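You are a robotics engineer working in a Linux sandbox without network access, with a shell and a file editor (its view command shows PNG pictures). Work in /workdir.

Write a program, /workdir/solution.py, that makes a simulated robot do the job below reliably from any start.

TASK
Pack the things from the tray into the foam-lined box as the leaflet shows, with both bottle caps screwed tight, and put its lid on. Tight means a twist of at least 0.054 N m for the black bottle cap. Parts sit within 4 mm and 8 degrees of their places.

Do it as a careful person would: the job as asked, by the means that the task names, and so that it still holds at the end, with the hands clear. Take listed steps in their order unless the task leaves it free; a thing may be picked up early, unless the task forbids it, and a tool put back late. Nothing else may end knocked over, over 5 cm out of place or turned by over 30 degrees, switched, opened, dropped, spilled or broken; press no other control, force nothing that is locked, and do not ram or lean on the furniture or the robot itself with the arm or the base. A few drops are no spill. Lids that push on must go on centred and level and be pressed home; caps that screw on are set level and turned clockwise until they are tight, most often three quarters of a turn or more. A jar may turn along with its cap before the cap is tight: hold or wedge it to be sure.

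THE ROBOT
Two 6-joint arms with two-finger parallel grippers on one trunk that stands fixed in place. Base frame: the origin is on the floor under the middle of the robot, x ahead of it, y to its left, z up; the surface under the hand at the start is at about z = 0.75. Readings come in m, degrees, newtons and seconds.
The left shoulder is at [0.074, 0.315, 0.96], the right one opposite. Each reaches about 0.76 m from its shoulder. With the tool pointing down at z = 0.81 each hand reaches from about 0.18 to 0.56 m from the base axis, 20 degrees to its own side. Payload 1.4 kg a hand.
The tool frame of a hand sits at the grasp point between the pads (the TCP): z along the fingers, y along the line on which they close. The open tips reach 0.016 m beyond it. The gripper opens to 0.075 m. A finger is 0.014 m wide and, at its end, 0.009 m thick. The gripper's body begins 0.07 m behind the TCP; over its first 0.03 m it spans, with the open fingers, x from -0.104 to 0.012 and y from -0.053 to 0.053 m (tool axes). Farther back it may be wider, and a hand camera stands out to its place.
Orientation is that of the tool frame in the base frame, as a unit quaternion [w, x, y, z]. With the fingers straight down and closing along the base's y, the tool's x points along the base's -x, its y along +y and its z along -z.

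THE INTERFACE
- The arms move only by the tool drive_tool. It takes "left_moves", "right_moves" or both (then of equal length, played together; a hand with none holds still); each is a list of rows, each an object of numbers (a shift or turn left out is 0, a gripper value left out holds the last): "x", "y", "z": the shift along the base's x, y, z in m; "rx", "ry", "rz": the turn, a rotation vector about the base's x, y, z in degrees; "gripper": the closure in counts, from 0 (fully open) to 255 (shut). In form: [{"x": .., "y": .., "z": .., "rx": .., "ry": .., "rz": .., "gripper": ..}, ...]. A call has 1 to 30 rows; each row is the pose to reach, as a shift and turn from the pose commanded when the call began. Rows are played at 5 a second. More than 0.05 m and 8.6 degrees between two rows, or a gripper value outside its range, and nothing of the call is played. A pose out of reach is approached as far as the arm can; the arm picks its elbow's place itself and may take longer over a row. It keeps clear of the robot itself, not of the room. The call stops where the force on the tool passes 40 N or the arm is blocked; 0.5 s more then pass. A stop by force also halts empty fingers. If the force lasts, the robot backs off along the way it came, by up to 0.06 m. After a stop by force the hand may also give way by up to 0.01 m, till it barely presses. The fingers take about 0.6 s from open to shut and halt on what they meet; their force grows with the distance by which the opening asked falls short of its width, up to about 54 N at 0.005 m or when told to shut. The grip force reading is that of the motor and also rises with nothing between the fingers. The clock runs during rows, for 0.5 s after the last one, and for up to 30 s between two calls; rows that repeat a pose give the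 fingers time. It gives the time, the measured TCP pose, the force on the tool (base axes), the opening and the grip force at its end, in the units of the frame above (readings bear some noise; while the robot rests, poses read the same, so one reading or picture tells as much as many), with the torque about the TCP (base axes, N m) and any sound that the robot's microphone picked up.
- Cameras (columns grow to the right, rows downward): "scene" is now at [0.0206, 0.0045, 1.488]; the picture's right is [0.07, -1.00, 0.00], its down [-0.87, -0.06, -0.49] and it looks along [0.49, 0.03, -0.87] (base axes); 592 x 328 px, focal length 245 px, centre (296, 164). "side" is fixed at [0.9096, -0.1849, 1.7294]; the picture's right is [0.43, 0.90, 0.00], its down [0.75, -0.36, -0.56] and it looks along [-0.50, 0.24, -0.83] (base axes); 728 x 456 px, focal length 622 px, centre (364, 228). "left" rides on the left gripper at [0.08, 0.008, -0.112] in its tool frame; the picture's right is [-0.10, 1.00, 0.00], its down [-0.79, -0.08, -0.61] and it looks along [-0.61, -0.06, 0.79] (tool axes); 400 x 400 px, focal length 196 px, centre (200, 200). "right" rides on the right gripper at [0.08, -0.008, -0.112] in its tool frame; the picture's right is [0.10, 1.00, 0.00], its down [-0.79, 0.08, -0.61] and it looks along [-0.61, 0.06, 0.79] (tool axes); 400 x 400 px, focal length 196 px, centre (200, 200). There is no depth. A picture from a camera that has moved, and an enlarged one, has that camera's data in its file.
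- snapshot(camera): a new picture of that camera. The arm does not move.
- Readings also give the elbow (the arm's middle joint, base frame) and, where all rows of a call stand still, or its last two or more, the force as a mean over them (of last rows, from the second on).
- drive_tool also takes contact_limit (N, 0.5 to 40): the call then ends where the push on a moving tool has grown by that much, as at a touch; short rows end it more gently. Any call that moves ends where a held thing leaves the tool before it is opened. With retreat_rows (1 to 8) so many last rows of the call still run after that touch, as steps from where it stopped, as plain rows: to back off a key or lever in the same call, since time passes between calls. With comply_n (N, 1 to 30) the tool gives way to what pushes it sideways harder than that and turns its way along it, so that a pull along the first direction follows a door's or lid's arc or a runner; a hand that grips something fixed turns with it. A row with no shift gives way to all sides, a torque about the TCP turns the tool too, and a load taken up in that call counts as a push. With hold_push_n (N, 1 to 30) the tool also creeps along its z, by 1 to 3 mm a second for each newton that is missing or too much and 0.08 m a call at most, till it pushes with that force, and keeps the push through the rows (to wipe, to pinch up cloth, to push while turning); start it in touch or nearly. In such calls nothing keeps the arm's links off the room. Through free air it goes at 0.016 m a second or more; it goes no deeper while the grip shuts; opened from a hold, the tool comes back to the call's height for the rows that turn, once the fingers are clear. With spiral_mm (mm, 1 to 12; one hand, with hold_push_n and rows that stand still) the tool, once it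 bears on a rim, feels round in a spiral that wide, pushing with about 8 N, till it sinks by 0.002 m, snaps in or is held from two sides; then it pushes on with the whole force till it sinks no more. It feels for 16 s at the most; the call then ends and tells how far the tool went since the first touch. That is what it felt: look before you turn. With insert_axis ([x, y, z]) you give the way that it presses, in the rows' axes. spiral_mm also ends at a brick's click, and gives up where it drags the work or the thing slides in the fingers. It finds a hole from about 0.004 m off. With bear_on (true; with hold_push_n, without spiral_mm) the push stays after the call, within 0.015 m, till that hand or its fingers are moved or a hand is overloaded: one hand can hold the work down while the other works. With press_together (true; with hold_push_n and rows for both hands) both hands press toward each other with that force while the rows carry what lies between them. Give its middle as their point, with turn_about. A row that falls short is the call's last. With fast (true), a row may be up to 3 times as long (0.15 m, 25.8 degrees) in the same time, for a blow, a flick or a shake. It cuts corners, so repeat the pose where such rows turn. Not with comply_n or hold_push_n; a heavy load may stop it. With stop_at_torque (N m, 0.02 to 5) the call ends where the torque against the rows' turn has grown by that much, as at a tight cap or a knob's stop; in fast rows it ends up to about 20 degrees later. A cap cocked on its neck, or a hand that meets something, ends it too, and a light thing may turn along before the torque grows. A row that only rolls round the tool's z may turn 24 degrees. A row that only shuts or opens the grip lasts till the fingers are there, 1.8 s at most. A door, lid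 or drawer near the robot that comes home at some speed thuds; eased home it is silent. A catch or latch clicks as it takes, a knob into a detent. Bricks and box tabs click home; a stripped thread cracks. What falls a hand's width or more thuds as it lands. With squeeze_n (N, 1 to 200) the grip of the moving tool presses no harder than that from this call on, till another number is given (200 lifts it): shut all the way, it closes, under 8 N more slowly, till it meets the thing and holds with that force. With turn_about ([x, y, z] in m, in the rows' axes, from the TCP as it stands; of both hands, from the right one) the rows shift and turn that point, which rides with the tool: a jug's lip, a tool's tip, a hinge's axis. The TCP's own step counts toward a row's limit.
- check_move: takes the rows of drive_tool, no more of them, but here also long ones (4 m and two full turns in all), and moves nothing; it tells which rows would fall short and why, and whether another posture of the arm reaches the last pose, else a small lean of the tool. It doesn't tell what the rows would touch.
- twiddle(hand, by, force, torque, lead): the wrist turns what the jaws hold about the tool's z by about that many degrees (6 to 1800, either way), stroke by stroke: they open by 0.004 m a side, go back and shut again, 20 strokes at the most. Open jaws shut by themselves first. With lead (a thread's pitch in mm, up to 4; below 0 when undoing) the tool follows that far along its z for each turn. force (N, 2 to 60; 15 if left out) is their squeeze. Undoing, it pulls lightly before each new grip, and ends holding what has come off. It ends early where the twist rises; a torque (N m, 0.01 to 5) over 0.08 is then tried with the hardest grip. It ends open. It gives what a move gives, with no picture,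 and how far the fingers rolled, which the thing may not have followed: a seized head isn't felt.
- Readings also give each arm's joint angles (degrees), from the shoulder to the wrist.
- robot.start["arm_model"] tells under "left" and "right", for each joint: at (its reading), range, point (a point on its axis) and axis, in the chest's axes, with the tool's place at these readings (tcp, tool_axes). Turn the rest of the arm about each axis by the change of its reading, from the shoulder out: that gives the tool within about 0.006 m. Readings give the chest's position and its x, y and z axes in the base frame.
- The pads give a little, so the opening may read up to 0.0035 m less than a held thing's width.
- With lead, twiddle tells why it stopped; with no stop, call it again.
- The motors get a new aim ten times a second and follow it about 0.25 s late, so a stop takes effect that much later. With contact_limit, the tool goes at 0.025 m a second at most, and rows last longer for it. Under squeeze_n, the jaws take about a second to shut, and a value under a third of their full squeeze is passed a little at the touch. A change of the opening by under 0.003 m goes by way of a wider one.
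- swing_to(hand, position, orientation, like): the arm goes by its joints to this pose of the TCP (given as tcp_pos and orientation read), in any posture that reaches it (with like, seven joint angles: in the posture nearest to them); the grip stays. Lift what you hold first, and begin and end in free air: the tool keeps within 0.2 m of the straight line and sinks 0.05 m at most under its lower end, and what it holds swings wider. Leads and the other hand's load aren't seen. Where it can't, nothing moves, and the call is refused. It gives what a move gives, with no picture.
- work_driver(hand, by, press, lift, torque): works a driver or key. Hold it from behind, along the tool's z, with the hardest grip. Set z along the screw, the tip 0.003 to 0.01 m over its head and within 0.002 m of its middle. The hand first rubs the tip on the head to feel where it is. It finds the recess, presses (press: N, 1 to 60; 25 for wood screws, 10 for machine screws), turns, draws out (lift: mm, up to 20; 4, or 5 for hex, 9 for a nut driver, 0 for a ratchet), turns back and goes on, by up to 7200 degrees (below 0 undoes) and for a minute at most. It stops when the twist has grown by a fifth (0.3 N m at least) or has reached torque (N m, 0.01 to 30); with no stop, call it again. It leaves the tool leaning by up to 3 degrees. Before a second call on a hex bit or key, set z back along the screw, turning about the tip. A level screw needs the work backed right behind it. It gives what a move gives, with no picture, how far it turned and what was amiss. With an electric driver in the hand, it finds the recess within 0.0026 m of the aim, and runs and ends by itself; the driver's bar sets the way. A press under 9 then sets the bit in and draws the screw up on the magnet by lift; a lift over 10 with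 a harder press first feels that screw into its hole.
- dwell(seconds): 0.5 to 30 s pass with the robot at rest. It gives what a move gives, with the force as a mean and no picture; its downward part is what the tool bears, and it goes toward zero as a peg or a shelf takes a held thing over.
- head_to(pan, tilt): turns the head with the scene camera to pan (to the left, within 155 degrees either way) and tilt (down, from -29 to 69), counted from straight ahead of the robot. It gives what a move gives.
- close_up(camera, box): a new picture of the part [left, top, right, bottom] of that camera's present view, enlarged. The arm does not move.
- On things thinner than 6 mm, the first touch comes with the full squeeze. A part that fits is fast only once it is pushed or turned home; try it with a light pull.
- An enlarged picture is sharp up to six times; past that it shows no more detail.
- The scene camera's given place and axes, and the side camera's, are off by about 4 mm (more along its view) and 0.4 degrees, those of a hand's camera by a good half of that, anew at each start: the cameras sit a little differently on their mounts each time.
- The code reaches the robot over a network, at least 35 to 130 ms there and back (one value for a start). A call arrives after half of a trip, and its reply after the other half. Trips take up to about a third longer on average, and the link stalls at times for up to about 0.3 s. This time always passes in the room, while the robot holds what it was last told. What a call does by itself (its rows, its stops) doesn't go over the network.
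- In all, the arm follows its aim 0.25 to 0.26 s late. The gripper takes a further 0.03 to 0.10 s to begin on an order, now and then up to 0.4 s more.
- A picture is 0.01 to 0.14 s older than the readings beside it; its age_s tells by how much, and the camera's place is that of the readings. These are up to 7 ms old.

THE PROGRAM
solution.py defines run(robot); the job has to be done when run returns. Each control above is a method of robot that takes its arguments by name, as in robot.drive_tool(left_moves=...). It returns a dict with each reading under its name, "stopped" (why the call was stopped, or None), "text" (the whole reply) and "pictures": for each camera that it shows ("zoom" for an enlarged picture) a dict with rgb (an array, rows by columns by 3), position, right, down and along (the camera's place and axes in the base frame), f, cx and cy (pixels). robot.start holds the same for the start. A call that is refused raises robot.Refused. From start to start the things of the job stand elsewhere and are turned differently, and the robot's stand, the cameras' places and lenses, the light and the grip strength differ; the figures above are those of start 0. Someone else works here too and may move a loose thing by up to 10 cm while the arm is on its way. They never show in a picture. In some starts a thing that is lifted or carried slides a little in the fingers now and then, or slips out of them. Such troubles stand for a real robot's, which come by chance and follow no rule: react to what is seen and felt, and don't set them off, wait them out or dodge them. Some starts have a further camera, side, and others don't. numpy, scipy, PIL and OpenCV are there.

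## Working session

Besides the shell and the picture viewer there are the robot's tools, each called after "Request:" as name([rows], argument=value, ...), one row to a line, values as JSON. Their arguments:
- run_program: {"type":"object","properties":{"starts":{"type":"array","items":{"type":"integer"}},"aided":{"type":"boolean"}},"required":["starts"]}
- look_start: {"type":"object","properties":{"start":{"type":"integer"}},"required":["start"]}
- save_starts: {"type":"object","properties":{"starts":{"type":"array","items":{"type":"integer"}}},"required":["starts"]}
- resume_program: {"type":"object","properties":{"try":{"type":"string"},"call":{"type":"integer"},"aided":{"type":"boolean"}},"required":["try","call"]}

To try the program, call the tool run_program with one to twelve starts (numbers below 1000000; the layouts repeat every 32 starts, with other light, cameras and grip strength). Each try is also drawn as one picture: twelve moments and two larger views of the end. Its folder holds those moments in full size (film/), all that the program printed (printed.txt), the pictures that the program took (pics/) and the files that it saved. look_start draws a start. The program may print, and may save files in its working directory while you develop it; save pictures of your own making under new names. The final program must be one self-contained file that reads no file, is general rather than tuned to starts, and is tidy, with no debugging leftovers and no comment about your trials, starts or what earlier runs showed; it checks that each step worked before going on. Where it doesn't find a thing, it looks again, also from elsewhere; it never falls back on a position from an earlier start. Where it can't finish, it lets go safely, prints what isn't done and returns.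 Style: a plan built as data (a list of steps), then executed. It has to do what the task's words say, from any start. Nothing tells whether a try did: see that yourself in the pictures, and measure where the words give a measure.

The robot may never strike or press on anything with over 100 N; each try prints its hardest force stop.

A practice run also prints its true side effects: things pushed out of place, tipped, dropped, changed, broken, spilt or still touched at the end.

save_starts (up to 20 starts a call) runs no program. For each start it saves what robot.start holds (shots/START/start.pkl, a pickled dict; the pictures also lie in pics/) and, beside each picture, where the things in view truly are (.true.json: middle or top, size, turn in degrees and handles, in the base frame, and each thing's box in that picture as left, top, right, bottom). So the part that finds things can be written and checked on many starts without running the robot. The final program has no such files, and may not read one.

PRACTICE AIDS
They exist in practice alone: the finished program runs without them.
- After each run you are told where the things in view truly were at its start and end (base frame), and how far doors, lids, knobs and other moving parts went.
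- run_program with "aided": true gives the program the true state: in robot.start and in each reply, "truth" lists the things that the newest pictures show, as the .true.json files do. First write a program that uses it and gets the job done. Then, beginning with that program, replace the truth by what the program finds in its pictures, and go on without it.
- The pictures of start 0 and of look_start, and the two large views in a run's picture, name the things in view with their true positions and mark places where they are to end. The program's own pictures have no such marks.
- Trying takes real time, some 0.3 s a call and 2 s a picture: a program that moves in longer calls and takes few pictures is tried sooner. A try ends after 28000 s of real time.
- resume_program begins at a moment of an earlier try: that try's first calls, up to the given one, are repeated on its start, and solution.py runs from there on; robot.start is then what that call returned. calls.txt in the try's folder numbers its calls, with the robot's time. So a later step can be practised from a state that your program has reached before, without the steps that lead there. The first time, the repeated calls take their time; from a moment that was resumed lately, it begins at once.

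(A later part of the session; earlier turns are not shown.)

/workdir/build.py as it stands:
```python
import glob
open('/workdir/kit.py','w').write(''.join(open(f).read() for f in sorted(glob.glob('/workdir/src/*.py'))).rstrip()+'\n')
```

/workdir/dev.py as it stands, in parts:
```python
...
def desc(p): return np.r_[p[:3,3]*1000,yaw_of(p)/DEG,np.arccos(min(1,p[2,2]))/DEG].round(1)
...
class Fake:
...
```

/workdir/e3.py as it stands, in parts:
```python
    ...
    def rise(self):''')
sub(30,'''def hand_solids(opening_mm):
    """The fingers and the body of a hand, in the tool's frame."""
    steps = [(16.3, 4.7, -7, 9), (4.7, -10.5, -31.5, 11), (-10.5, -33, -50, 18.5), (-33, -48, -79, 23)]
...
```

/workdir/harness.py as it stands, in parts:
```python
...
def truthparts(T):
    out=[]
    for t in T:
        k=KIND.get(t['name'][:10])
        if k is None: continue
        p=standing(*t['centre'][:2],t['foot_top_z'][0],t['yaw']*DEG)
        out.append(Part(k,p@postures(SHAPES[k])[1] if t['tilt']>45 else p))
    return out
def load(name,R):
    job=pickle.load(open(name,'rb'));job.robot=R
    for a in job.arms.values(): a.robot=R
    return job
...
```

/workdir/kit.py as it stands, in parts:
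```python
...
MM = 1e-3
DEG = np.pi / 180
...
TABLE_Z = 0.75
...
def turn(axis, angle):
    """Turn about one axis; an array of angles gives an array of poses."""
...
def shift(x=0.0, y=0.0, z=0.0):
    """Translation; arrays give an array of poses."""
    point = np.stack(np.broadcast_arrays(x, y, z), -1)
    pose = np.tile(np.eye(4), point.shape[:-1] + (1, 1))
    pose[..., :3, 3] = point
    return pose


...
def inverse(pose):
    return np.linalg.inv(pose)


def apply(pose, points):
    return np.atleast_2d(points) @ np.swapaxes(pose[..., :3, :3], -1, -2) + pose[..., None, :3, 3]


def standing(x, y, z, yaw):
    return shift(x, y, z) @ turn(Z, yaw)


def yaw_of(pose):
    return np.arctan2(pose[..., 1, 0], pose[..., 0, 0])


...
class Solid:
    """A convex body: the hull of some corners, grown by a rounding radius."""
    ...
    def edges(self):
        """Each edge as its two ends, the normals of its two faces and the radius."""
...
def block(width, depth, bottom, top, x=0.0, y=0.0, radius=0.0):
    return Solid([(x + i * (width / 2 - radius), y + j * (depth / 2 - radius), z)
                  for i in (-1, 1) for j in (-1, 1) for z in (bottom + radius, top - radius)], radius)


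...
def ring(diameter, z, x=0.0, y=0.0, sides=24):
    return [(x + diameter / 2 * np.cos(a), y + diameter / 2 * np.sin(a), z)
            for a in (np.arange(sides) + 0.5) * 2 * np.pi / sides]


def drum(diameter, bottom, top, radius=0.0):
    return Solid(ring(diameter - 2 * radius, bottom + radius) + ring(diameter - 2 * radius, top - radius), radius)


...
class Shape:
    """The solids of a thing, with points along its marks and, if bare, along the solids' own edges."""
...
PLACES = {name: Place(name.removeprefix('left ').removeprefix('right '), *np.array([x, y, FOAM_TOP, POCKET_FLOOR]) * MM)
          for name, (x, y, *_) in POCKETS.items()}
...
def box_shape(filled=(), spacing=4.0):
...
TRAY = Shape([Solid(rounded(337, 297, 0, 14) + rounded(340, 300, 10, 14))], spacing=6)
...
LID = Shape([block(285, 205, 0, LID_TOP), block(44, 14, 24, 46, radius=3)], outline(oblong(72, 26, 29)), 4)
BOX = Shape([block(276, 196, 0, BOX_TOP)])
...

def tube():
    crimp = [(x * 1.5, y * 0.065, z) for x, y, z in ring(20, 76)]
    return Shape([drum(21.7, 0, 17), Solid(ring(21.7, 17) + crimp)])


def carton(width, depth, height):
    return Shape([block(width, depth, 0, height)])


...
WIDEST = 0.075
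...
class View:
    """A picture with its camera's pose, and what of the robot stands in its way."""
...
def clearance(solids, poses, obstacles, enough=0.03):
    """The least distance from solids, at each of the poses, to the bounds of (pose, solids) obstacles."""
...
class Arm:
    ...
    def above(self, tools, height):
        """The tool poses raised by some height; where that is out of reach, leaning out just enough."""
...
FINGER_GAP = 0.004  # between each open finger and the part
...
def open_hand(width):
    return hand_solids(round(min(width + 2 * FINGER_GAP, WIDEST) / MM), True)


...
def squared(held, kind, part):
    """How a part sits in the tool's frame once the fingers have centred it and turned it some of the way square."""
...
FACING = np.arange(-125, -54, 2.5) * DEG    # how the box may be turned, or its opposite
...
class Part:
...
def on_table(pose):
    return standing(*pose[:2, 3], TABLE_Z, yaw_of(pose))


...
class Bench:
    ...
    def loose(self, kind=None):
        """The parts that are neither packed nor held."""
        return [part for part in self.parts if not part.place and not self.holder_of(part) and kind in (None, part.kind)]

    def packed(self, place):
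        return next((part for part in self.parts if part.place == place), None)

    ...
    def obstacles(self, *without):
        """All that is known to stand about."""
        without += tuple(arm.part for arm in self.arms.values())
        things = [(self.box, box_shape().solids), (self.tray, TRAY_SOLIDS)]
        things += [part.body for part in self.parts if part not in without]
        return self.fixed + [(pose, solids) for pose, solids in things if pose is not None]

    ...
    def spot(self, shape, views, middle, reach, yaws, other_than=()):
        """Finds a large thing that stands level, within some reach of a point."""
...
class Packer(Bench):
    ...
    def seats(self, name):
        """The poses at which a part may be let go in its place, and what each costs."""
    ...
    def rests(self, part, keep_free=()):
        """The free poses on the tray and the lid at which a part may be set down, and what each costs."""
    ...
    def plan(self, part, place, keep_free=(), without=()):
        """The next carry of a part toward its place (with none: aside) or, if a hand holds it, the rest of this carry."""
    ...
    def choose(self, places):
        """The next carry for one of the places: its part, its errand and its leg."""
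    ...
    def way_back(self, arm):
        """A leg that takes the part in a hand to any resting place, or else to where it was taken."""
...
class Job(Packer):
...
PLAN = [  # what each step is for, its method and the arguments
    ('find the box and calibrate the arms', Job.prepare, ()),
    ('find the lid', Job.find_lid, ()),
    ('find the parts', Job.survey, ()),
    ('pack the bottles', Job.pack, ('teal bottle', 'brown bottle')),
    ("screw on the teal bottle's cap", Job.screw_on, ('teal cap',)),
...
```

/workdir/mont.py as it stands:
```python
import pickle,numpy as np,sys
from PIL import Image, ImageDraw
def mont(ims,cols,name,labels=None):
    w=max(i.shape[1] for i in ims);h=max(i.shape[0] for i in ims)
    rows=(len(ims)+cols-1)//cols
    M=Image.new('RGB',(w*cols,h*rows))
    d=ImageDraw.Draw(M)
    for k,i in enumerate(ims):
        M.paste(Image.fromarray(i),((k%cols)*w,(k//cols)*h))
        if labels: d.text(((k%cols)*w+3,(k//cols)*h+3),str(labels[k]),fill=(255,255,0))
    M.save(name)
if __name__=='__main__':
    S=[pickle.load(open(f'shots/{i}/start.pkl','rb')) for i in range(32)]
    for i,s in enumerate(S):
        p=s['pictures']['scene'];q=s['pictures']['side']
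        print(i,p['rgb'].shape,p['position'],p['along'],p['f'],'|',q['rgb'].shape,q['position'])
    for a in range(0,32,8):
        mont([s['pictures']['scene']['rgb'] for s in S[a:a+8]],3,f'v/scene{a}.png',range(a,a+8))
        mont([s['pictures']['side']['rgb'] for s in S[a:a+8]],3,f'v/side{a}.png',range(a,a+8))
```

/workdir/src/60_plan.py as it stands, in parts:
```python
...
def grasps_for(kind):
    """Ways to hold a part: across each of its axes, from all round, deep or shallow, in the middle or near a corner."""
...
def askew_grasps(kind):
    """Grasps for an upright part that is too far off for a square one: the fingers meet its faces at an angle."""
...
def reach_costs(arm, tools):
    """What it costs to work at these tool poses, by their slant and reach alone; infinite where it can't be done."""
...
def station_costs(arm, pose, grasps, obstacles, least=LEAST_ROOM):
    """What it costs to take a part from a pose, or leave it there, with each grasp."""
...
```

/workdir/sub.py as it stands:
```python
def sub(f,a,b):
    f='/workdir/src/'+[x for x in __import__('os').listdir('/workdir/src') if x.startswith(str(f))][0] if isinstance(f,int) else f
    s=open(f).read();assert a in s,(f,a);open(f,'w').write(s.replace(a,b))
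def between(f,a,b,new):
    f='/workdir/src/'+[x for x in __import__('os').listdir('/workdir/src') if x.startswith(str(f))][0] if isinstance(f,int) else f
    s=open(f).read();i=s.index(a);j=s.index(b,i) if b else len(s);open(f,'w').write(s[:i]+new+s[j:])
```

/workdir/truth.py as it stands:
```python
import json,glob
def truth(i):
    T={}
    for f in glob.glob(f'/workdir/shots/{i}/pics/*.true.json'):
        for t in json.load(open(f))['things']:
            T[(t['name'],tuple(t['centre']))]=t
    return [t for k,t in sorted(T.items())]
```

```bash
cd /workdir; cat > t17.py <<'E'
from dev import *
from harness import truthparts
def mkjob(i):
    s=pickle.load(open(f'shots/{i}/start.pkl','rb'));job=Job(Fake(s));job.park=lambda *a:None;T=truth(i);b=[t for t in T if 'box' in t['name']][0]
    job.box=standing(*b['centre'][:2],.75,b['yaw']*DEG)
    V=[View(s['pictures'][c]) for c in ('scene','side')]
    job.tray=on_table(job.spot(TRAY,V[1:],job.box[:3,3]+[0.05,0.33,0],(0.15,0.13),np.arange(-15,16,1.5)*DEG).pose)
    f=job.spot(LID,V[1:],job.box[:3,3]-[0,.35,0],(.2,.2),np.arange(-180,0,2.5)*DEG)
    job.lid=Part('lid',on_table(f.pose));job.lid_place=job.lid.pose
    behind=apply(job.box,BOX.corners)[:,X].max();leaflet=shift(behind,job.tray[Y,3]-0.18,TABLE_Z)@turn(Y,25*DEG)
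    job.fixed[1:]=[(leaflet,[block(400,500,0,320,x=200,y=-250)])]
    job.parts=[job.lid]+truthparts(T);return job
E
cat > t13.py <<'E'
from t17 import *
for i in map(int,sys.argv[1:]):
    job=mkjob(i);t0=time.process_time();o=[];n=0
    if len(job.parts)!=16: o.append('only %d'%len(job.parts))
    for title,m,places in PLAN:
        if m is Job.close: places=('lid',)
        elif m is not Job.pack: continue
        txt=''
        for _ in range(12):
            w=[p for p in places if not job.packed(p) and job.loose(PLACES[p].kind)]
            if not w: break
            try: part,err,leg=job.choose(w)
            except Trouble as e:
                txt+=' !!'+str(w);
                for p in w:
                    q=job.loose(PLACES[p].kind)[0];q.place=p;q.pose=job.seats(p)[0][0]
                break
            t=part.pose@leg.grasp;n+=1
            txt+=' '+(part.kind[:2]+part.kind.split()[-1][:2] if ' ' in part.kind else part.kind[:4])+':'+leg.arm.side[0].upper()+'%d'%np.round(np.arccos(np.clip(-t[2,2],-1,1))/DEG)+('*' if err[0] is None else '')
            if leg.end is None:
                arm=leg.arm;arm.part=part;arm.held=squared(inverse(leg.grasp),part.kind,1);arm.opening=leg.width;job.source=part.pose
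                l2=job.plan(part,*err);txt+='~'
                if l2 is None: l2=job.way_back(arm);txt+='?'
                arm.part=None;leg=l2
            part.pose=leg.end
            if leg.final:
                part.place=err[0];txt+='.' if leg.end[2,2]>.9999 else '/'
                part.pose=job.box@standing(*(inverse(job.box)@leg.end)[:2,3],PLACES[err[0]].floor,yaw_of(inverse(job.box)@leg.end))
        o.append(txt)
    print(i,'%.0fs'%(time.process_time()-t0),n,''.join(o),flush=True)
E
(python t13.py $(seq 0 2 31) > o1.txt 2>&1 &) ; (python t13.py $(seq 1 2 31) > o2.txt 2>&1 &) ; sleep 240; cat o1.txt o2.txt
```

```text
0 18s 15  tebo:L0. brbo:L15. soap:L31~/ batt:L15/ batt:L15~/ char:L0. adap:L15. heat:L30. rere:L30. whre:L30. grtu:L0. whtu:L15. plas:L15/ cobu:L0. !!['thread'] lid:R15.
2 26s 25  tebo:R30. brbo:L30/ soap:L0 soap:R30. batt:L36~ batt:R15/ batt:L33~ batt:R0/ char:L30 char:R0. adap:L31~ adap:R30. heat:L61~ heat:R15. rere:L15 rere:R15. whre:L30 whre:R15. grtu:L10~ grtu:R0. whtu:L15. plas:L15/ cobu:L15 cobu:R0. !!['thread'] lid:R0.
4 25s 18  tebo:L15. brbo:L15 brbo:L15. soap:L30/ batt:L31~ batt:L15/ batt:L61~ batt:R0/ char:L30. adap:L0. heat:L30 heat:L15. rere:R30. !!['white reel'] grtu:L30. whtu:L15. plas:R30. cobu:L30. !!['thread'] lid:R0.
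6 19s 18  tebo:L15. brbo:L15. soap:L30/ batt:L30/ batt:L15 batt:L15 batt:L45/ char:L15. adap:L0. heat:L15. rere:L30. whre:L45~ whre:R30. grtu:L15. whtu:L15. plas:L15/ cobu:L15. !!['thread'] lid:R0.
8 12s 16  tebo:L0. brbo:L15. soap:L30. batt:L30/ batt:L15/ char:L15. adap:L0. heat:L30 heat:L15. rere:L30. whre:L30. grtu:L0. whtu:L15. plas:L15/ cobu:L15. !!['thread'] lid:R15.
10 17s 16  tebo:L30/ brbo:L15. soap:L30/ batt:L30/ batt:L45/ char:L30. adap:L0. heat:L15. rere:L45. whre:L46~ whre:R15. grtu:L30. whtu:R0. plas:R30. cobu:R30. !!['thread'] lid:R0.
12 10s 15  tebo:L0. brbo:R0. soap:L30. batt:L0/ batt:L30/ char:L15. adap:L0. heat:L30. rere:L30. whre:L30. grtu:L15. whtu:R0. plas:R30. cobu:R15. !!['thread'] lid:R0.
14 14s 17  tebo:L0. brbo:L15. soap:L30. batt:L0/ batt:L25~ batt:L15/ char:L0. adap:L0 adap:L0. heat:L15. rere:L30. whre:L30. grtu:L0. whtu:L15. plas:L15/ cobu:L15. !!['thread'] lid:R0.
16 19s 18  tebo:L15. brbo:L15. soap:L30. batt:L20~/ batt:L31~ batt:L15/ char:L0. adap:L45 adap:L0. heat:L30. rere:L15. whre:L60~ whre:L30. grtu:L15. whtu:L10~. plas:L15/ cobu:L15. !!['thread'] lid:R15.
18 10s 15  tebo:L0. brbo:L15. soap:L30. batt:L15/ batt:L30/ char:L15. adap:L0. heat:L15. rere:L30. whre:L45. grtu:L15. whtu:L15. plas:R30. cobu:L15. !!['thread'] lid:R0.
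20 22s 18  tebo:L0. brbo:L30. soap:L30. batt:L48~ batt:L0/ batt:L48~ batt:L45/ char:L15. adap:L30 adap:L0. heat:L60 heat:L15. rere:L30. !!['white reel'] grtu:L15. whtu:L15. plas:L15/ cobu:L15. !!['thread'] lid:R15.
22 27s 14  tebo:L0. brbo:L15. soap:L0/ batt:L0/ batt:L18~ batt:L15/ char:L0. adap:L0. !!['heater'] rere:L30. !!['white reel'] grtu:L0. whtu:L15. plas:L15/ cobu:L15. !!['thread'] lid:R0.
1 13s 15  tebo:L0. brbo:L15. soap:L30. batt:L15/ batt:L30/ char:L30. adap:L15. heat:L15. rere:L30. whre:L45. grtu:L15. whtu:L15. plas:L15/ cobu:L15. !!['thread'] lid:R0.
3 30s 21  brbo:R30. heat:L30* tebo:L25~ tebo:R0. soap:L30~ soap:R30. batt:L31~/ batt:L61~ batt:R30/ char:L30 char:R15. adap:L15. heat:L30. rere:L15 rere:R15. whre:L30 whre:R15. grtu:L46~/ whtu:L15. plas:R30. cobu:R45. !!['thread'] !!['lid']
5 26s 22  tebo:L15 tebo:R0. brbo:L30. soap:L30 soap:R30. batt:L48~ batt:R30/ batt:L61~ batt:R30/ char:L15 char:R15. adap:L30 adap:R30. !!['heater'] rere:L0 rere:R15. whre:L25~ whre:R15. grtu:L45. whtu:L30. plas:R30. cobu:R45. !!['thread'] lid:R0.
7 15s 18  tebo:L0. brbo:L15. soap:L30/ batt:L30/ batt:L18~ batt:L45/ char:L30. adap:L15. heat:L46~ heat:L15. rere:L30. whre:L30. grtu:L15. whtu:L15. plas:L30 plas:R30. cobu:L45/ !!['thread'] lid:R0.
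9 40s 12  tebo:L0. brbo:L15. soap:L30. batt:L15/ !!['right battery'] char:R15. adap:L15. !!['heater'] rere:L45. !!['white reel'] grtu:L45/ whtu:R15. plas:R30. cobu:L30. !!['thread'] lid:R0.
11 24s 23  tebo:R30. brbo:R30/ soap:L45/ batt:L18~ batt:R45/ batt:L36~/ char:L45 char:R0. adap:L15 adap:R30. heat:L48~ heat:R15. rere:L0 rere:R15. whre:L18~ whre:R15. grtu:L0 grtu:R0. whtu:R30. plas:R30. cobu:L15 cobu:R0. !!['thread'] lid:R0.
13 17s 19  tebo:L0. brbo:L15. soap:L30. batt:L10~/ batt:L61~ batt:L30/ char:L18~ char:L15. adap:L0. heat:L15. rere:L30. whre:L45 whre:R30. grtu:L15. whtu:L15. plas:L30 plas:R30. cobu:L15. !!['thread'] lid:R0.
15 13s 16  tebo:L30. brbo:L30. soap:L30. batt:L0/ batt:L61~ batt:R0/ char:L15. adap:L0. heat:L15. rere:L30. whre:L30. grtu:L0. whtu:L18~/ plas:L15/ cobu:L15. !!['thread'] lid:R0.
17 24s 18  tebo:L0. brbo:L15. soap:L30. batt:L0/ whtu:L30* batt:L30 batt:L30/ char:L15. adap:L15. heat:L36~ heat:L15. rere:L30. !!['white reel'] grtu:L15. whtu:L15. plas:L45~ plas:L15/ cobu:L15. !!['thread'] lid:R0.
19 14s 17  tebo:L15. brbo:R30. soap:L30. batt:L30/ batt:L33~ batt:R30/ char:L30. adap:L30. heat:L15. rere:L45. whre:L46~ whre:R30. grtu:L30. whtu:L15. plas:L15/ cobu:L30. !!['thread'] lid:R0.
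21 12s 16  tebo:L0. brbo:L18~ brbo:L15. soap:L30. batt:L0/ batt:L15/ char:L30. adap:L0. heat:L15. rere:L30. whre:L30. grtu:L0. whtu:L15. plas:L15/ cobu:L0. !!['thread'] lid:R0.
```

```bash
cd /workdir; pkill -f t13.py; diff <(grep -n "elbow_bent" src_v2/50_arm.py) <(grep -n "elbow_bent" src/50_arm.py); python - <<'E'
from sub import *
between(30,"@cache\ndef hand_solids","    roots =",'''@cache
def hand_solids(opening_mm, travel_mm=0):
    """The fingers and the body of a hand, in the tool's frame, with the room that each finger sweeps as it closes."""
    steps = [(16.3, 4.7, -7, 9), (4.7, -10.5, -31.5, 11), (-10.5, -33, -50, 18.5), (-33, -48, -79, 23)]
    fingers = [block(8 - back, thick + travel_mm, upper, lower, (8 + back) / 2, side * (opening_mm + thick - travel_mm) / 2)
               for lower, upper, back, thick in steps for side in (-1, 1)]
''')
sub(60,"return hand_solids(round(min(width + 2 * FINGER_GAP, WIDEST) / MM), True)","return hand_solids(round(min(width + 2 * FINGER_GAP, WIDEST) / MM), round(FINGER_GAP / MM) + 1)")
E
python build.py; (python t13.py 4 20 22 3 > o1.txt 2>&1 &) ; python t13.py 5 9 17 0 > o2.txt 2>&1 ; sleep 10; cat o1.txt o2.txt; grep -n "filled\|between the" e3.py | head
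```

```text
1c1
< 39:        elbow_bent, off_body = (low[..., 2] + 68 * DEG) / 2, low[..., 1] + 32 * DEG
---
> 39:        elbow_bent, off_body = (low[..., 2] + 60 * DEG) / 2, low[..., 1] + 32 * DEG
4 30s 18  tebo:L15. brbo:L15 brbo:L15. soap:L30/ batt:L31~ batt:L15/ batt:L61~ batt:R0/ char:L30. adap:L0. heat:L30 heat:L15. rere:R30. !!['white reel'] grtu:L30. whtu:L15. plas:R30. cobu:L30. !!['thread'] lid:R0.
20 26s 18  tebo:L0. brbo:L0. soap:L30. batt:L48~ batt:L0/ batt:L48~ batt:L45/ char:L15. adap:L30 adap:L0. heat:L60 heat:L15. rere:L30. !!['white reel'] grtu:L15. whtu:L15. plas:L15/ cobu:L15. !!['thread'] lid:R15.
22 32s 14  tebo:L0. brbo:L15. soap:L0/ batt:L0/ batt:L18~ batt:L15/ char:L0. adap:L0. !!['heater'] rere:L30. !!['white reel'] grtu:L0. whtu:L15. plas:L15/ cobu:L15. !!['thread'] lid:R0.
3 27s 21  brbo:R30. heat:L30* tebo:L25~ tebo:R0. soap:L31~ soap:R30. batt:L31~/ batt:L61~ batt:R30/ char:L30 char:R15. adap:L15. heat:L30. rere:L15 rere:R15. whre:L30 whre:R15. grtu:L46~/ whtu:L15. plas:R30. cobu:R45. !!['thread'] !!['lid']
5 29s 22  tebo:L15 tebo:R0. brbo:L30. soap:L30 soap:R30. batt:L48~ batt:R30/ batt:L61~ batt:R30/ char:L15 char:R15. adap:L30 adap:R30. !!['heater'] rere:L0 rere:R15. whre:L25~ whre:R15. grtu:L45. whtu:L30. plas:R30. cobu:R45. !!['thread'] lid:R0.
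9 41s 12  tebo:L0. brbo:L15. soap:L30. batt:L15/ !!['right battery'] char:R15. adap:L15. !!['heater'] rere:L45. !!['white reel'] grtu:L45/ whtu:R15. plas:R30. cobu:L30. !!['thread'] lid:R0.
17 29s 18  tebo:L0. brbo:L15. soap:L30. batt:L0/ whtu:L30* batt:L30 batt:L30/ char:L15. adap:L15. heat:L36~ heat:L15. rere:L30. !!['white reel'] grtu:L15. whtu:L15. plas:L45~ plas:L15/ cobu:L15. !!['thread'] lid:R0.
0 15s 15  tebo:L0. brbo:L15. soap:L31~/ batt:L15/ batt:L15~/ char:L0. adap:L15. heat:L30. rere:L30. whre:L30. grtu:L0. whtu:L15. plas:L15/ cobu:L0. !!['thread'] lid:R15.
16:''','''def hand_solids(opening_mm, filled=False):
17:    """The fingers and the body of a hand, in the tool's frame; if filled, with the room between the fingers' backs."""
21:    if filled:
```

```bash
cd /workdir; cat > t50.py <<'E'
from t17 import *
def upto(job,name):
    for title,m,places in PLAN:
        if m is not Job.pack: continue
        for p in places:
            if p==name: return
            q=job.loose(PLACES[p].kind)[0];q.place=p;q.pose=job.seats(p)[0][0]
if __name__=='__main__':
  for a in sys.argv[1:]:
    i,name=a.split(':');job=mkjob(int(i))
    if name!='lid': upto(job,name)
    part=job.loose(PLACES[name].kind)[0];g=grasps_for(part.kind);O=job.obstacles(part)
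    print(a,desc(job.box),desc(part.pose),len(g.tools),'lid',desc(job.lid.pose))
    for arm in job.arms.values():
        tk=station_costs(arm,part.pose,g,O);print(' ',arm.side,'take',np.isfinite(tk).sum(),'reach',np.isfinite(reach_costs(arm,part.pose@g.tools)).sum(),'askew',np.isfinite(station_costs(arm,part.pose,askew_grasps(part.kind),O)).sum() if name!='lid' else 0,
          'leave',[int(np.isfinite(station_costs(arm,e,g,O)).sum()) for e in job.seats(name)[0]],'reach',[int(np.isfinite(reach_costs(arm,e@g.tools)).sum()) for e in job.seats(name)[0]])
    print('  rests',len(job.rests(part)[0]))
E
python t50.py 0:thread "4:white reel" 22:heater 5:heater 3:lid "9:right battery" "17:white reel"; diff src_v2/60_plan.py src/60_plan.py; diff src_v2/30_cat.py src/30_cat.py
```

```text
0:thread [380.  36. 750. -90.   0.] [392. 378. 754.  -1.   0.] 720 lid [ 364.7 -277.2  750.   -89.     0. ]
  left take 84 reach 100 askew 1751 leave [0, 0, 0, 0, 0, 0, 0, 0] reach [75, 75, 75, 75, 68, 68, 61, 61]
  right take 0 reach 0 askew 0 leave [0, 0, 0, 0, 0, 0, 0, 0] reach [91, 91, 90, 90, 90, 90, 86, 86]
  rests 798
4:white reel [ 404. -108.  750.  -89.    0.] [559. 120. 754. -90.   0.] 480 lid [ 423.9 -428.7  750.   -91.2    0. ]
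  left take 0 reach 61 askew 0 leave [6, 6, 7, 7] reach [35, 35, 35, 35]
  right take 0 reach 17 askew 0 leave [18, 18, 28, 28] reach [96, 96, 95, 95]
  rests 743
22:heater [354.   8. 750. -90.   0.] [604. 221. 750. -75.   0.] 480 lid [ 330.2 -306.9  750.   -89.3    0. ]
  left take 0 reach 52 askew 0 leave [22, 22, 26, 26] reach [76, 76, 76, 76]
  right take 0 reach 0 askew 0 leave [15, 15, 16, 16] reach [60, 60, 60, 60]
  rests 631
5:heater [ 493. -150.  750.  -95.    0.] [787. 105. 750. 162.   0.] 480 lid [ 479.  -464.7  750.   -90.8    0. ]
  left take 0 reach 4 askew 0 leave [5, 5, 3, 3] reach [30, 30, 28, 28]
  right take 0 reach 0 askew 0 leave [22, 22, 26, 26] reach [75, 75, 75, 75]
  rests 494
3:lid [ 433. -152.  750.  -90.    0.] [ 608.4 -585.8  750.   -66.2    0. ] 20 lid [ 608.4 -585.8  750.   -66.2    0. ]
  left take 0 reach 0 askew 0 leave [0, 0] reach [0, 0]
  right take 0 reach 0 askew 0 leave [13, 13] reach [13, 13]
  rests 1
9:right battery [365. -93. 750. -89.   0.] [573. 285. 754. -90.   0.] 464 lid [ 376.1 -395.5  750.   -85.6    0. ]
  left take 1 reach 2 askew 287 leave [0, 0, 0, 0, 7, 7, 10, 10] reach [15, 15, 15, 15, 15, 15, 18, 18]
  right take 0 reach 0 askew 0 leave [0, 0, 6, 6, 29, 29, 30, 30] reach [60, 60, 60, 60, 61, 61, 62, 62]
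  rests 390
17:white reel [351. -60. 750. -89.   0.] [ 595.  147.  750. -174.    0.] 480 lid [ 317.8 -435.4  750.   -97.6    0. ]
  left take 0 reach 45 askew 0 leave [9, 9, 11, 11] reach [65, 65, 65, 65]
  right take 0 reach 6 askew 0 leave [15, 15, 24, 24] reach [95, 95, 95, 95]
  rests 735
43c43
<             rows.append((pose, size[axis], cost + (0 if axis == Y else 0.25) + 2 * abs(point[X]) / 0.1))
---
>             rows.append((pose, size[axis], cost + (0 if axis == Y else 0.25) + (point[X] / 0.022) ** 2))
80c80
<     return hand_solids(round(min(width + 2 * FINGER_GAP, WIDEST) / MM))
---
>     return hand_solids(round(min(width + 2 * FINGER_GAP, WIDEST) / MM), round(FINGER_GAP / MM) + 1)
93,94c93,94
< def hand_solids(opening_mm):
<     """The fingers and the body of a hand, in the tool's frame."""
---
> def hand_solids(opening_mm, travel_mm=0):
>     """The fingers and the body of a hand, in the tool's frame, with the room that each finger sweeps as it closes."""
96c96
<     fingers = [block(8 - back, thick, upper, lower, (8 + back) / 2, side * (opening_mm + thick) / 2)
---
>     fingers = [block(8 - back, thick + travel_mm, upper, lower, (8 + back) / 2, side * (opening_mm + thick - travel_mm) / 2)
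```

```bash
cd /workdir; cat > t51.py <<'E'
from t50 import *
def why(job,arm,pose,g,part,n=5):
    T=pose@g.tools;rc=reach_costs(arm,T);idx=np.flatnonzero(np.isfinite(rc))
    names=['table','leaflet','box','tray']+[p.kind for p in job.parts if p is not part];O=job.obstacles(part)
    R=np.array([[min(clearance(open_hand(g.widths[k]),arm.above(T[k],h),[o],.02)[0] for h in (0,.012,.028,.05,.09)) for o in O] for k in idx])
    for j in np.argsort(-R.min(1))[:n]:
        print('   ',arm.side,g.tools[idx[j]][:3,3]*1000,g.tools[idx[j]][:3,1],g.tools[idx[j]][:3,2],[(names[m],round(R[j,m]*1000,1)) for m in np.argsort(R[j])[:3]])
for a in sys.argv[1:]:
    i,name,what=a.split(':');job=mkjob(int(i));upto(job,name);part=job.loose(PLACES[name].kind)[0];g=grasps_for(part.kind)
    print(a,'tray',desc(job.tray),desc(part.pose))
    if what=='l':
        for e in job.seats(name)[0][[0,2]]: why(job,job.arms['right'],e,g,part,3)
    else: why(job,job.arms['left'],part.pose,g,part)
E
python t51.py 0:thread:l "4:white reel:t" 22:heater:t 5:heater:t "17:white reel:t"; grep -n "thread" runs/025_start100/log.txt
```

```text
0:thread:l tray [404.  368.6 750.    0.1   0. ] [392. 378. 754.  -1.   0.]
    right [ 4.5    0.    39.794] [ 0. -1.  0.] [-0.5    0.    -0.866] [('box', np.float64(-0.7)), ('green tube', np.float64(14.6)), ('red reel', np.float64(18.5))]
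    right [ 5.    0.   38.66] [ 0. -1.  0.] [-0.5    0.    -0.866] [('box', np.float64(-1.2)), ('green tube', np.float64(15.1)), ('red reel', np.float64(18.5))]
    right [ 0.  0. 51.] [ 0. -1.  0.] [ 0.  0. -1.] [('green tube', np.float64(-1.8)), ('box', np.float64(4.0)), ('red reel', np.float64(18.5))]
    right [ 4.5    0.    39.794] [ 0. -1.  0.] [-0.5    0.    -0.866] [('box', np.float64(-0.7)), ('green tube', np.float64(14.6)), ('red reel', np.float64(18.5))]
    right [ 5.    0.   38.66] [ 0. -1.  0.] [-0.5    0.    -0.866] [('box', np.float64(-1.2)), ('green tube', np.float64(15.1)), ('red reel', np.float64(18.5))]
    right [ 4.243  0.    34.243] [ 0. -1.  0.] [-0.707  0.    -0.707] [('box', np.float64(-1.3)), ('red reel', np.float64(18.5)), ('leaflet', np.float64(20.0))]
4:white reel:t tray [589.  338.4 750.   -0.1   0. ] [559. 120. 754. -90.   0.]
    left [-17.5     0.     57.258] [0. 1. 0.] [ 0.5    0.    -0.866] [('leaflet', np.float64(-24.0)), ('table', np.float64(20.0)), ('box', np.float64(20.0))]
    left [-20.192   0.     55.192] [0. 1. 0.] [ 0.707  0.    -0.707] [('leaflet', np.float64(-24.5)), ('cotton buds', np.float64(15.0)), ('box', np.float64(20.0))]
    left [-22.258   0.     52.5  ] [0. 1. 0.] [ 0.866  0.    -0.5  ] [('leaflet', np.float64(-24.7)), ('cotton buds', np.float64(-2.4)), ('tray', np.float64(19.9))]
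    left [-23.557   0.     49.365] [0. 1. 0.] [ 0.966  0.    -0.259] [('leaflet', np.float64(-24.7)), ('tray', np.float64(-19.3)), ('cotton buds', np.float64(-19.1))]
    left [-6.5    0.    51.258] [0. 1. 0.] [ 0.5    0.    -0.866] [('leaflet', np.float64(-26.5)), ('table', np.float64(20.0)), ('box', np.float64(20.0))]
22:heater:t tray [501.6 455.1 750.    0.3   0. ] [604. 221. 750. -75.   0.]
    left [-26.192   0.     54.192] [ 0. -1.  0.] [ 0.707  0.    -0.707] [('leaflet', np.float64(-42.2)), ('tray', np.float64(10.6)), ('table', np.float64(14.6))]
    left [-23.5     0.     56.258] [ 0. -1.  0.] [ 0.5    0.    -0.866] [('leaflet', np.float64(-42.7)), ('table', np.float64(20.0)), ('box', np.float64(20.0))]
    left [-20.365   0.     57.557] [ 0. -1.  0.] [ 0.259  0.    -0.966] [('leaflet', np.float64(-42.9)), ('table', np.float64(20.0)), ('box', np.float64(20.0))]
    left [-29.557   0.     48.365] [0. 1. 0.] [ 0.966  0.    -0.259] [('leaflet', np.float64(-49.4)), ('tray', np.float64(-24.3)), ('table', np.float64(-20.3))]
    left [-13.329   0.     47.693] [ 0. -1.  0.] [ 0.259  0.    -0.966] [('leaflet', np.float64(-49.7)), ('table', np.float64(20.0)), ('box', np.float64(20.0))]
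5:heater:t tray [545.5 171.5 750.   -2.2   0. ] [787. 105. 750. 162.   0.]
    left [29.557  0.    48.365] [ 0. -1.  0.] [-0.966  0.    -0.259] [('tray', np.float64(-24.3)), ('table', np.float64(-20.3)), ('leaflet', np.float64(20.0))]
    left [12.557  0.    42.365] [ 0. -1.  0.] [-0.966  0.    -0.259] [('tray', np.float64(-30.3)), ('table', np.float64(-26.3)), ('leaflet', np.float64(20.0))]
    left [19.693  0.    41.329] [ 0. -1.  0.] [-0.966  0.    -0.259] [('tray', np.float64(-31.3)), ('table', np.float64(-27.3)), ('leaflet', np.float64(20.0))]
    left [ 9.659  0.    39.588] [ 0. -1.  0.] [-0.966  0.    -0.259] [('tray', np.float64(-33.1)), ('table', np.float64(-29.1)), ('leaflet', np.float64(20.0))]
17:white reel:t tray [466.5 402.4 750.   -0.6   0. ] [ 595.  147.  750. -174.    0.]
    left [  0.    -10.192  55.192] [1. 0. 0.] [ 0.     0.707 -0.707] [('leaflet', np.float64(-80.5)), ('tray', np.float64(4.6)), ('table', np.float64(15.6))]
    left [ 0.    -7.5   57.258] [1. 0. 0.] [ 0.     0.5   -0.866] [('leaflet', np.float64(-81.2)), ('table', np.float64(20.0)), ('box', np.float64(20.0))]
    left [ 0.    -9.192 49.192] [1. 0. 0.] [ 0.     0.707 -0.707] [('leaflet', np.float64(-81.5)), ('tray', np.float64(0.8)), ('table', np.float64(9.6))]
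    left [ 0.    -6.5   51.258] [1. 0. 0.] [ 0.     0.5   -0.866] [('leaflet', np.float64(-82.2)), ('table', np.float64(20.0)), ('box', np.float64(20.0))]
    left [  0.    -13.557  49.365] [-1.  0.  0.] [ 0.     0.966 -0.259] [('leaflet', np.float64(-82.7)), ('tray', np.float64(-23.3)), ('table', np.float64(-19.3))]
29:[79 135s 27c] seek thread True 0.98 [0.433 0.257 0.754] 1.0
613:[1290 1836s 209c] thread thread left rest cost 6.0 slant 0 tilt -0 [ 0.  0. 36.] [0. 1. 0.]
626:[1311 1867s 211c] thread thread right final cost 4.0 slant 0 tilt 0 [ 0.  0. 40.] [0. 1. 0.]
687:[1420 2013s 218c]  inspect thread 0.84 128 [-0.7 0.2 -1.2 | -0.6 -0.4 -0.1]
715:[1469 2105s 222c]  inspect thread 0.81 120 [0.3 0.5 0.5 | -0.0 0.3 -0.6]
```

```bash
cd /workdir; python - <<'E'
from sub import *
between(30,"def tube():","def carton",'''def tube():
    shoulder, crimp = np.array(ring(21.7, 17)), np.array(ring(20, 76)) * [1.5, 0.065, 1]
    cap, levels = drum(21.7, 0, 17), [shoulder + share * (crimp - shoulder) for share in (0, 0.4, 0.7, 1)]
    return Shape([cap, *(Solid(np.vstack(pair)) for pair in zip(levels, levels[1:]))],
                 [*cap.edges(), *Solid(np.vstack([shoulder, crimp])).edges()], bare=False)


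''')
E
python build.py; cat > t52.py <<'E'
from t17 import *
for i in map(int,sys.argv[1:]):
    s=pickle.load(open(f'shots/{i}/start.pkl','rb'));job=Job(Fake(s));T=truth(i);b=[t for t in T if 'box' in t['name']][0];box=standing(*b['centre'][:2],.75,b['yaw']*DEG)
    on=np.array([t['centre'][:2] for t in T if abs(t['foot_top_z'][0]-.754)<.001]);mid=(on.min(0)+on.max(0))/2
    o=''
    for c in ('scene','side'):
        V=[View(s['pictures'][c])];f=job.spot(TRAY,V,box[:3,3]+[0.05,0.33,0],(0.15,0.13),np.arange(-15,16,1.5)*DEG)
        fb=job.spot(box_shape(spacing=6),V,(0.42,-0.05,TABLE_Z),(0.25,0.35),np.r_[FACING,FACING+np.pi])
        o+=' | %s box %.2f %3d %s tray %.2f %3d %s'%(c,fb.support,fb.count,((fb.pose-box)[:2,3]*1000).round(),f.support,f.count,((f.pose[:2,3]-mid)*1000).round())
    print(i,((mid-box[:2,3])*1000).round(),o,flush=True)
E
(python t52.py $(seq 0 15) > o1.txt 2>&1 &) ; python t52.py $(seq 16 31) > o2.txt 2>&1 ; sleep 5; cat o1.txt o2.txt
```

```text
0 [ 54. 314.]  | scene box 0.70 740 [-0. -3.] tray 0.80 301 [13. 14.] | side box 0.91 664 [-2.  1.] tray 0.74 306 [-30.  19.]
1 [ 85. 312.]  | scene box 0.76 740 [-3. -0.] tray 0.87 253 [-13.   6.] | side box 0.89 601 [ 6. -2.] tray 0.61 307 [-5.  7.]
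2 [ 64. 341.]  | scene box 0.86 643 [-4.  1.] tray 0.83 254 [ -1. -12.] | side box 0.86 504 [-2.  7.] tray 0.54 307 [-124.  -12.]
3 [ 60. 286.]  | scene box 0.83 644 [16.  7.] tray 0.86 207 [21. 43.] | side box 0.92 690 [5. 1.] tray 0.65 207 [15. 29.]
4 [ 91. 304.]  | scene box 0.92 672 [-3. -2.] tray 0.93 204 [-0. 18.] | side box 0.90 516 [-3.  2.] tray 0.54 307 [ 94. 142.]
5 [ 48. 310.]  | scene box 0.89 700 [1. 5.] tray 0.78 253 [ 3. 13.] | side box 0.85 692 [-1.  5.] tray 0.80 204 [ 5. 11.]
6 [ 92. 356.]  | scene box 0.90 649 [ 5. -8.] tray 0.85 253 [ 1. -7.] | side box 0.84 451 [ 5. 17.] tray 0.63 264 [-2.  7.]
7 [ 73. 318.]  | scene box 0.87 615 [0. 2.] tray 0.80 207 [14.  5.] | side box 0.64 740 [7. 2.] tray 0.87 252 [18. 10.]
8 [ 55. 310.]  | scene box 0.91 629 [-2.  5.] tray 0.84 254 [5. 7.] | side box 0.68 386 [196. 238.] tray 0.70 308 [ 35. -83.]
9 [ 70. 312.]  | scene box 0.94 660 [1. 1.] tray 0.73 306 [15.  0.] | side box 0.83 477 [ 5. 18.] tray 0.66 308 [ 15. 147.]
10 [ 69. 298.]  | scene box 0.85 740 [-3.  3.] tray 0.87 253 [ 3. 17.] | side box 0.88 688 [ 5. -4.] tray 0.88 207 [ 4. 19.]
11 [ 48. 378.]  | scene box 0.87 682 [8. 6.] tray 0.86 255 [20. -2.] | side box 0.84 670 [ 4. -7.] tray 0.68 254 [ 19. -10.]
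12 [ 66. 291.]  | scene box 0.86 605 [-6.  1.] tray 0.77 234 [ 6. 20.] | side box 0.89 465 [-1.  3.] tray 0.58 307 [ 92. -53.]
13 [ 60. 313.]  | scene box 0.92 593 [ 2. -1.] tray 0.87 276 [-1.  4.] | side box 0.59 740 [-0.  0.] tray 0.96 206 [-1.  5.]
14 [ 88. 324.]  | scene box 0.94 614 [-6. -9.] tray 0.82 255 [-9. -8.] | side box 0.69 740 [-1. -2.] tray 0.91 260 [-8. -0.]
15 [102. 301.]  | scene box 0.92 637 [ 1. -0.] tray 0.92 243 [-17.  11.] | side box 0.65 494 [182. 233.] tray 0.52 307 [-19.  15.]
16 [ 73. 305.]  | scene box 0.86 718 [3. 8.] tray 0.60 245 [ 15. -33.] | side box 0.92 656 [-1.  5.] tray 0.89 207 [11.  7.]
17 [ 48. 330.]  | scene box 0.85 666 [ 9. -6.] tray 0.86 253 [  0. -13.] | side box 0.53 470 [ 13. 251.] tray 0.54 307 [ 67. 133.]
18 [ 59. 328.]  | scene box 0.84 740 [ 2. -4.] tray 0.76 253 [-0. -8.] | side box 0.84 605 [2. 2.] tray 0.73 307 [-1. -1.]
19 [ 53. 325.]  | scene box 0.87 693 [-5.  1.] tray 0.83 206 [18.  7.] | side box 0.76 712 [-3. -3.] tray 0.70 293 [23.  1.]
20 [ 72. 326.]  | scene box 0.91 688 [ 8. -3.] tray 0.85 207 [19. -2.] | side box 0.93 663 [3. 4.] tray 0.58 264 [-36.  14.]
21 [ 48. 324.]  | scene box 0.88 671 [2. 3.] tray 0.78 245 [14.  1.] | side box 0.88 543 [5. 6.] tray 0.55 286 [ 72. -96.]
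22 [ 38. 299.]  | scene box 0.88 685 [9. 1.] tray 0.82 201 [16.  9.] | side box 0.68 524 [300. 205.] tray 0.65 308 [110. 148.]
23 [102. 337.]  | scene box 0.89 649 [-2. -7.] tray 0.90 238 [-15. -13.] | side box 0.61 709 [-4.  0.] tray 0.67 307 [-17. -13.]
24 [ 45. 313.]  | scene box 0.93 698 [-2. -9.] tray 0.84 206 [-6.  6.] | side box 0.74 701 [ 6. -0.] tray 0.69 307 [ 4. 11.]
25 [ 65. 312.]  | scene box 0.88 642 [ 1. -1.] tray 0.77 306 [-1. 21.] | side box 0.72 740 [2. 1.] tray 0.96 206 [ 3. 21.]
26 [ 77. 337.]  | scene box 0.93 605 [ 1. -2.] tray 0.76 307 [ 10. -10.] | side box 0.89 486 [2. 4.] tray 0.59 305 [ 52. -89.]
27 [ 81. 345.]  | scene box 0.89 645 [-7. -3.] tray 0.83 207 [ -3. -20.] | side box 0.65 740 [ 4. -5.] tray 0.85 251 [  4. -27.]
28 [ 70. 326.]  | scene box 0.89 654 [ 4. -1.] tray 0.86 255 [ 13. -13.] | side box 0.47 641 [ 175. -131.] tray 0.65 307 [ 17. -13.]
29 [100. 333.]  | scene box 0.87 692 [-3. -1.] tray 0.84 206 [-45.  18.] | side box 0.69 648 [-7. -7.] tray 0.65 307 [-54.  10.]
30 [ 76. 321.]  | scene box 0.89 663 [-1. -6.] tray 0.81 248 [ 9. -6.] | side box 0.89 518 [6. 5.] tray 0.65 295 [  51. -117.]
31 [ 64. 324.]  | scene box 0.84 660 [11.  2.] tray 0.84 253 [24.  6.] | side box 0.91 485 [-1. -3.] tray 0.66 308 [11.  6.]
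```

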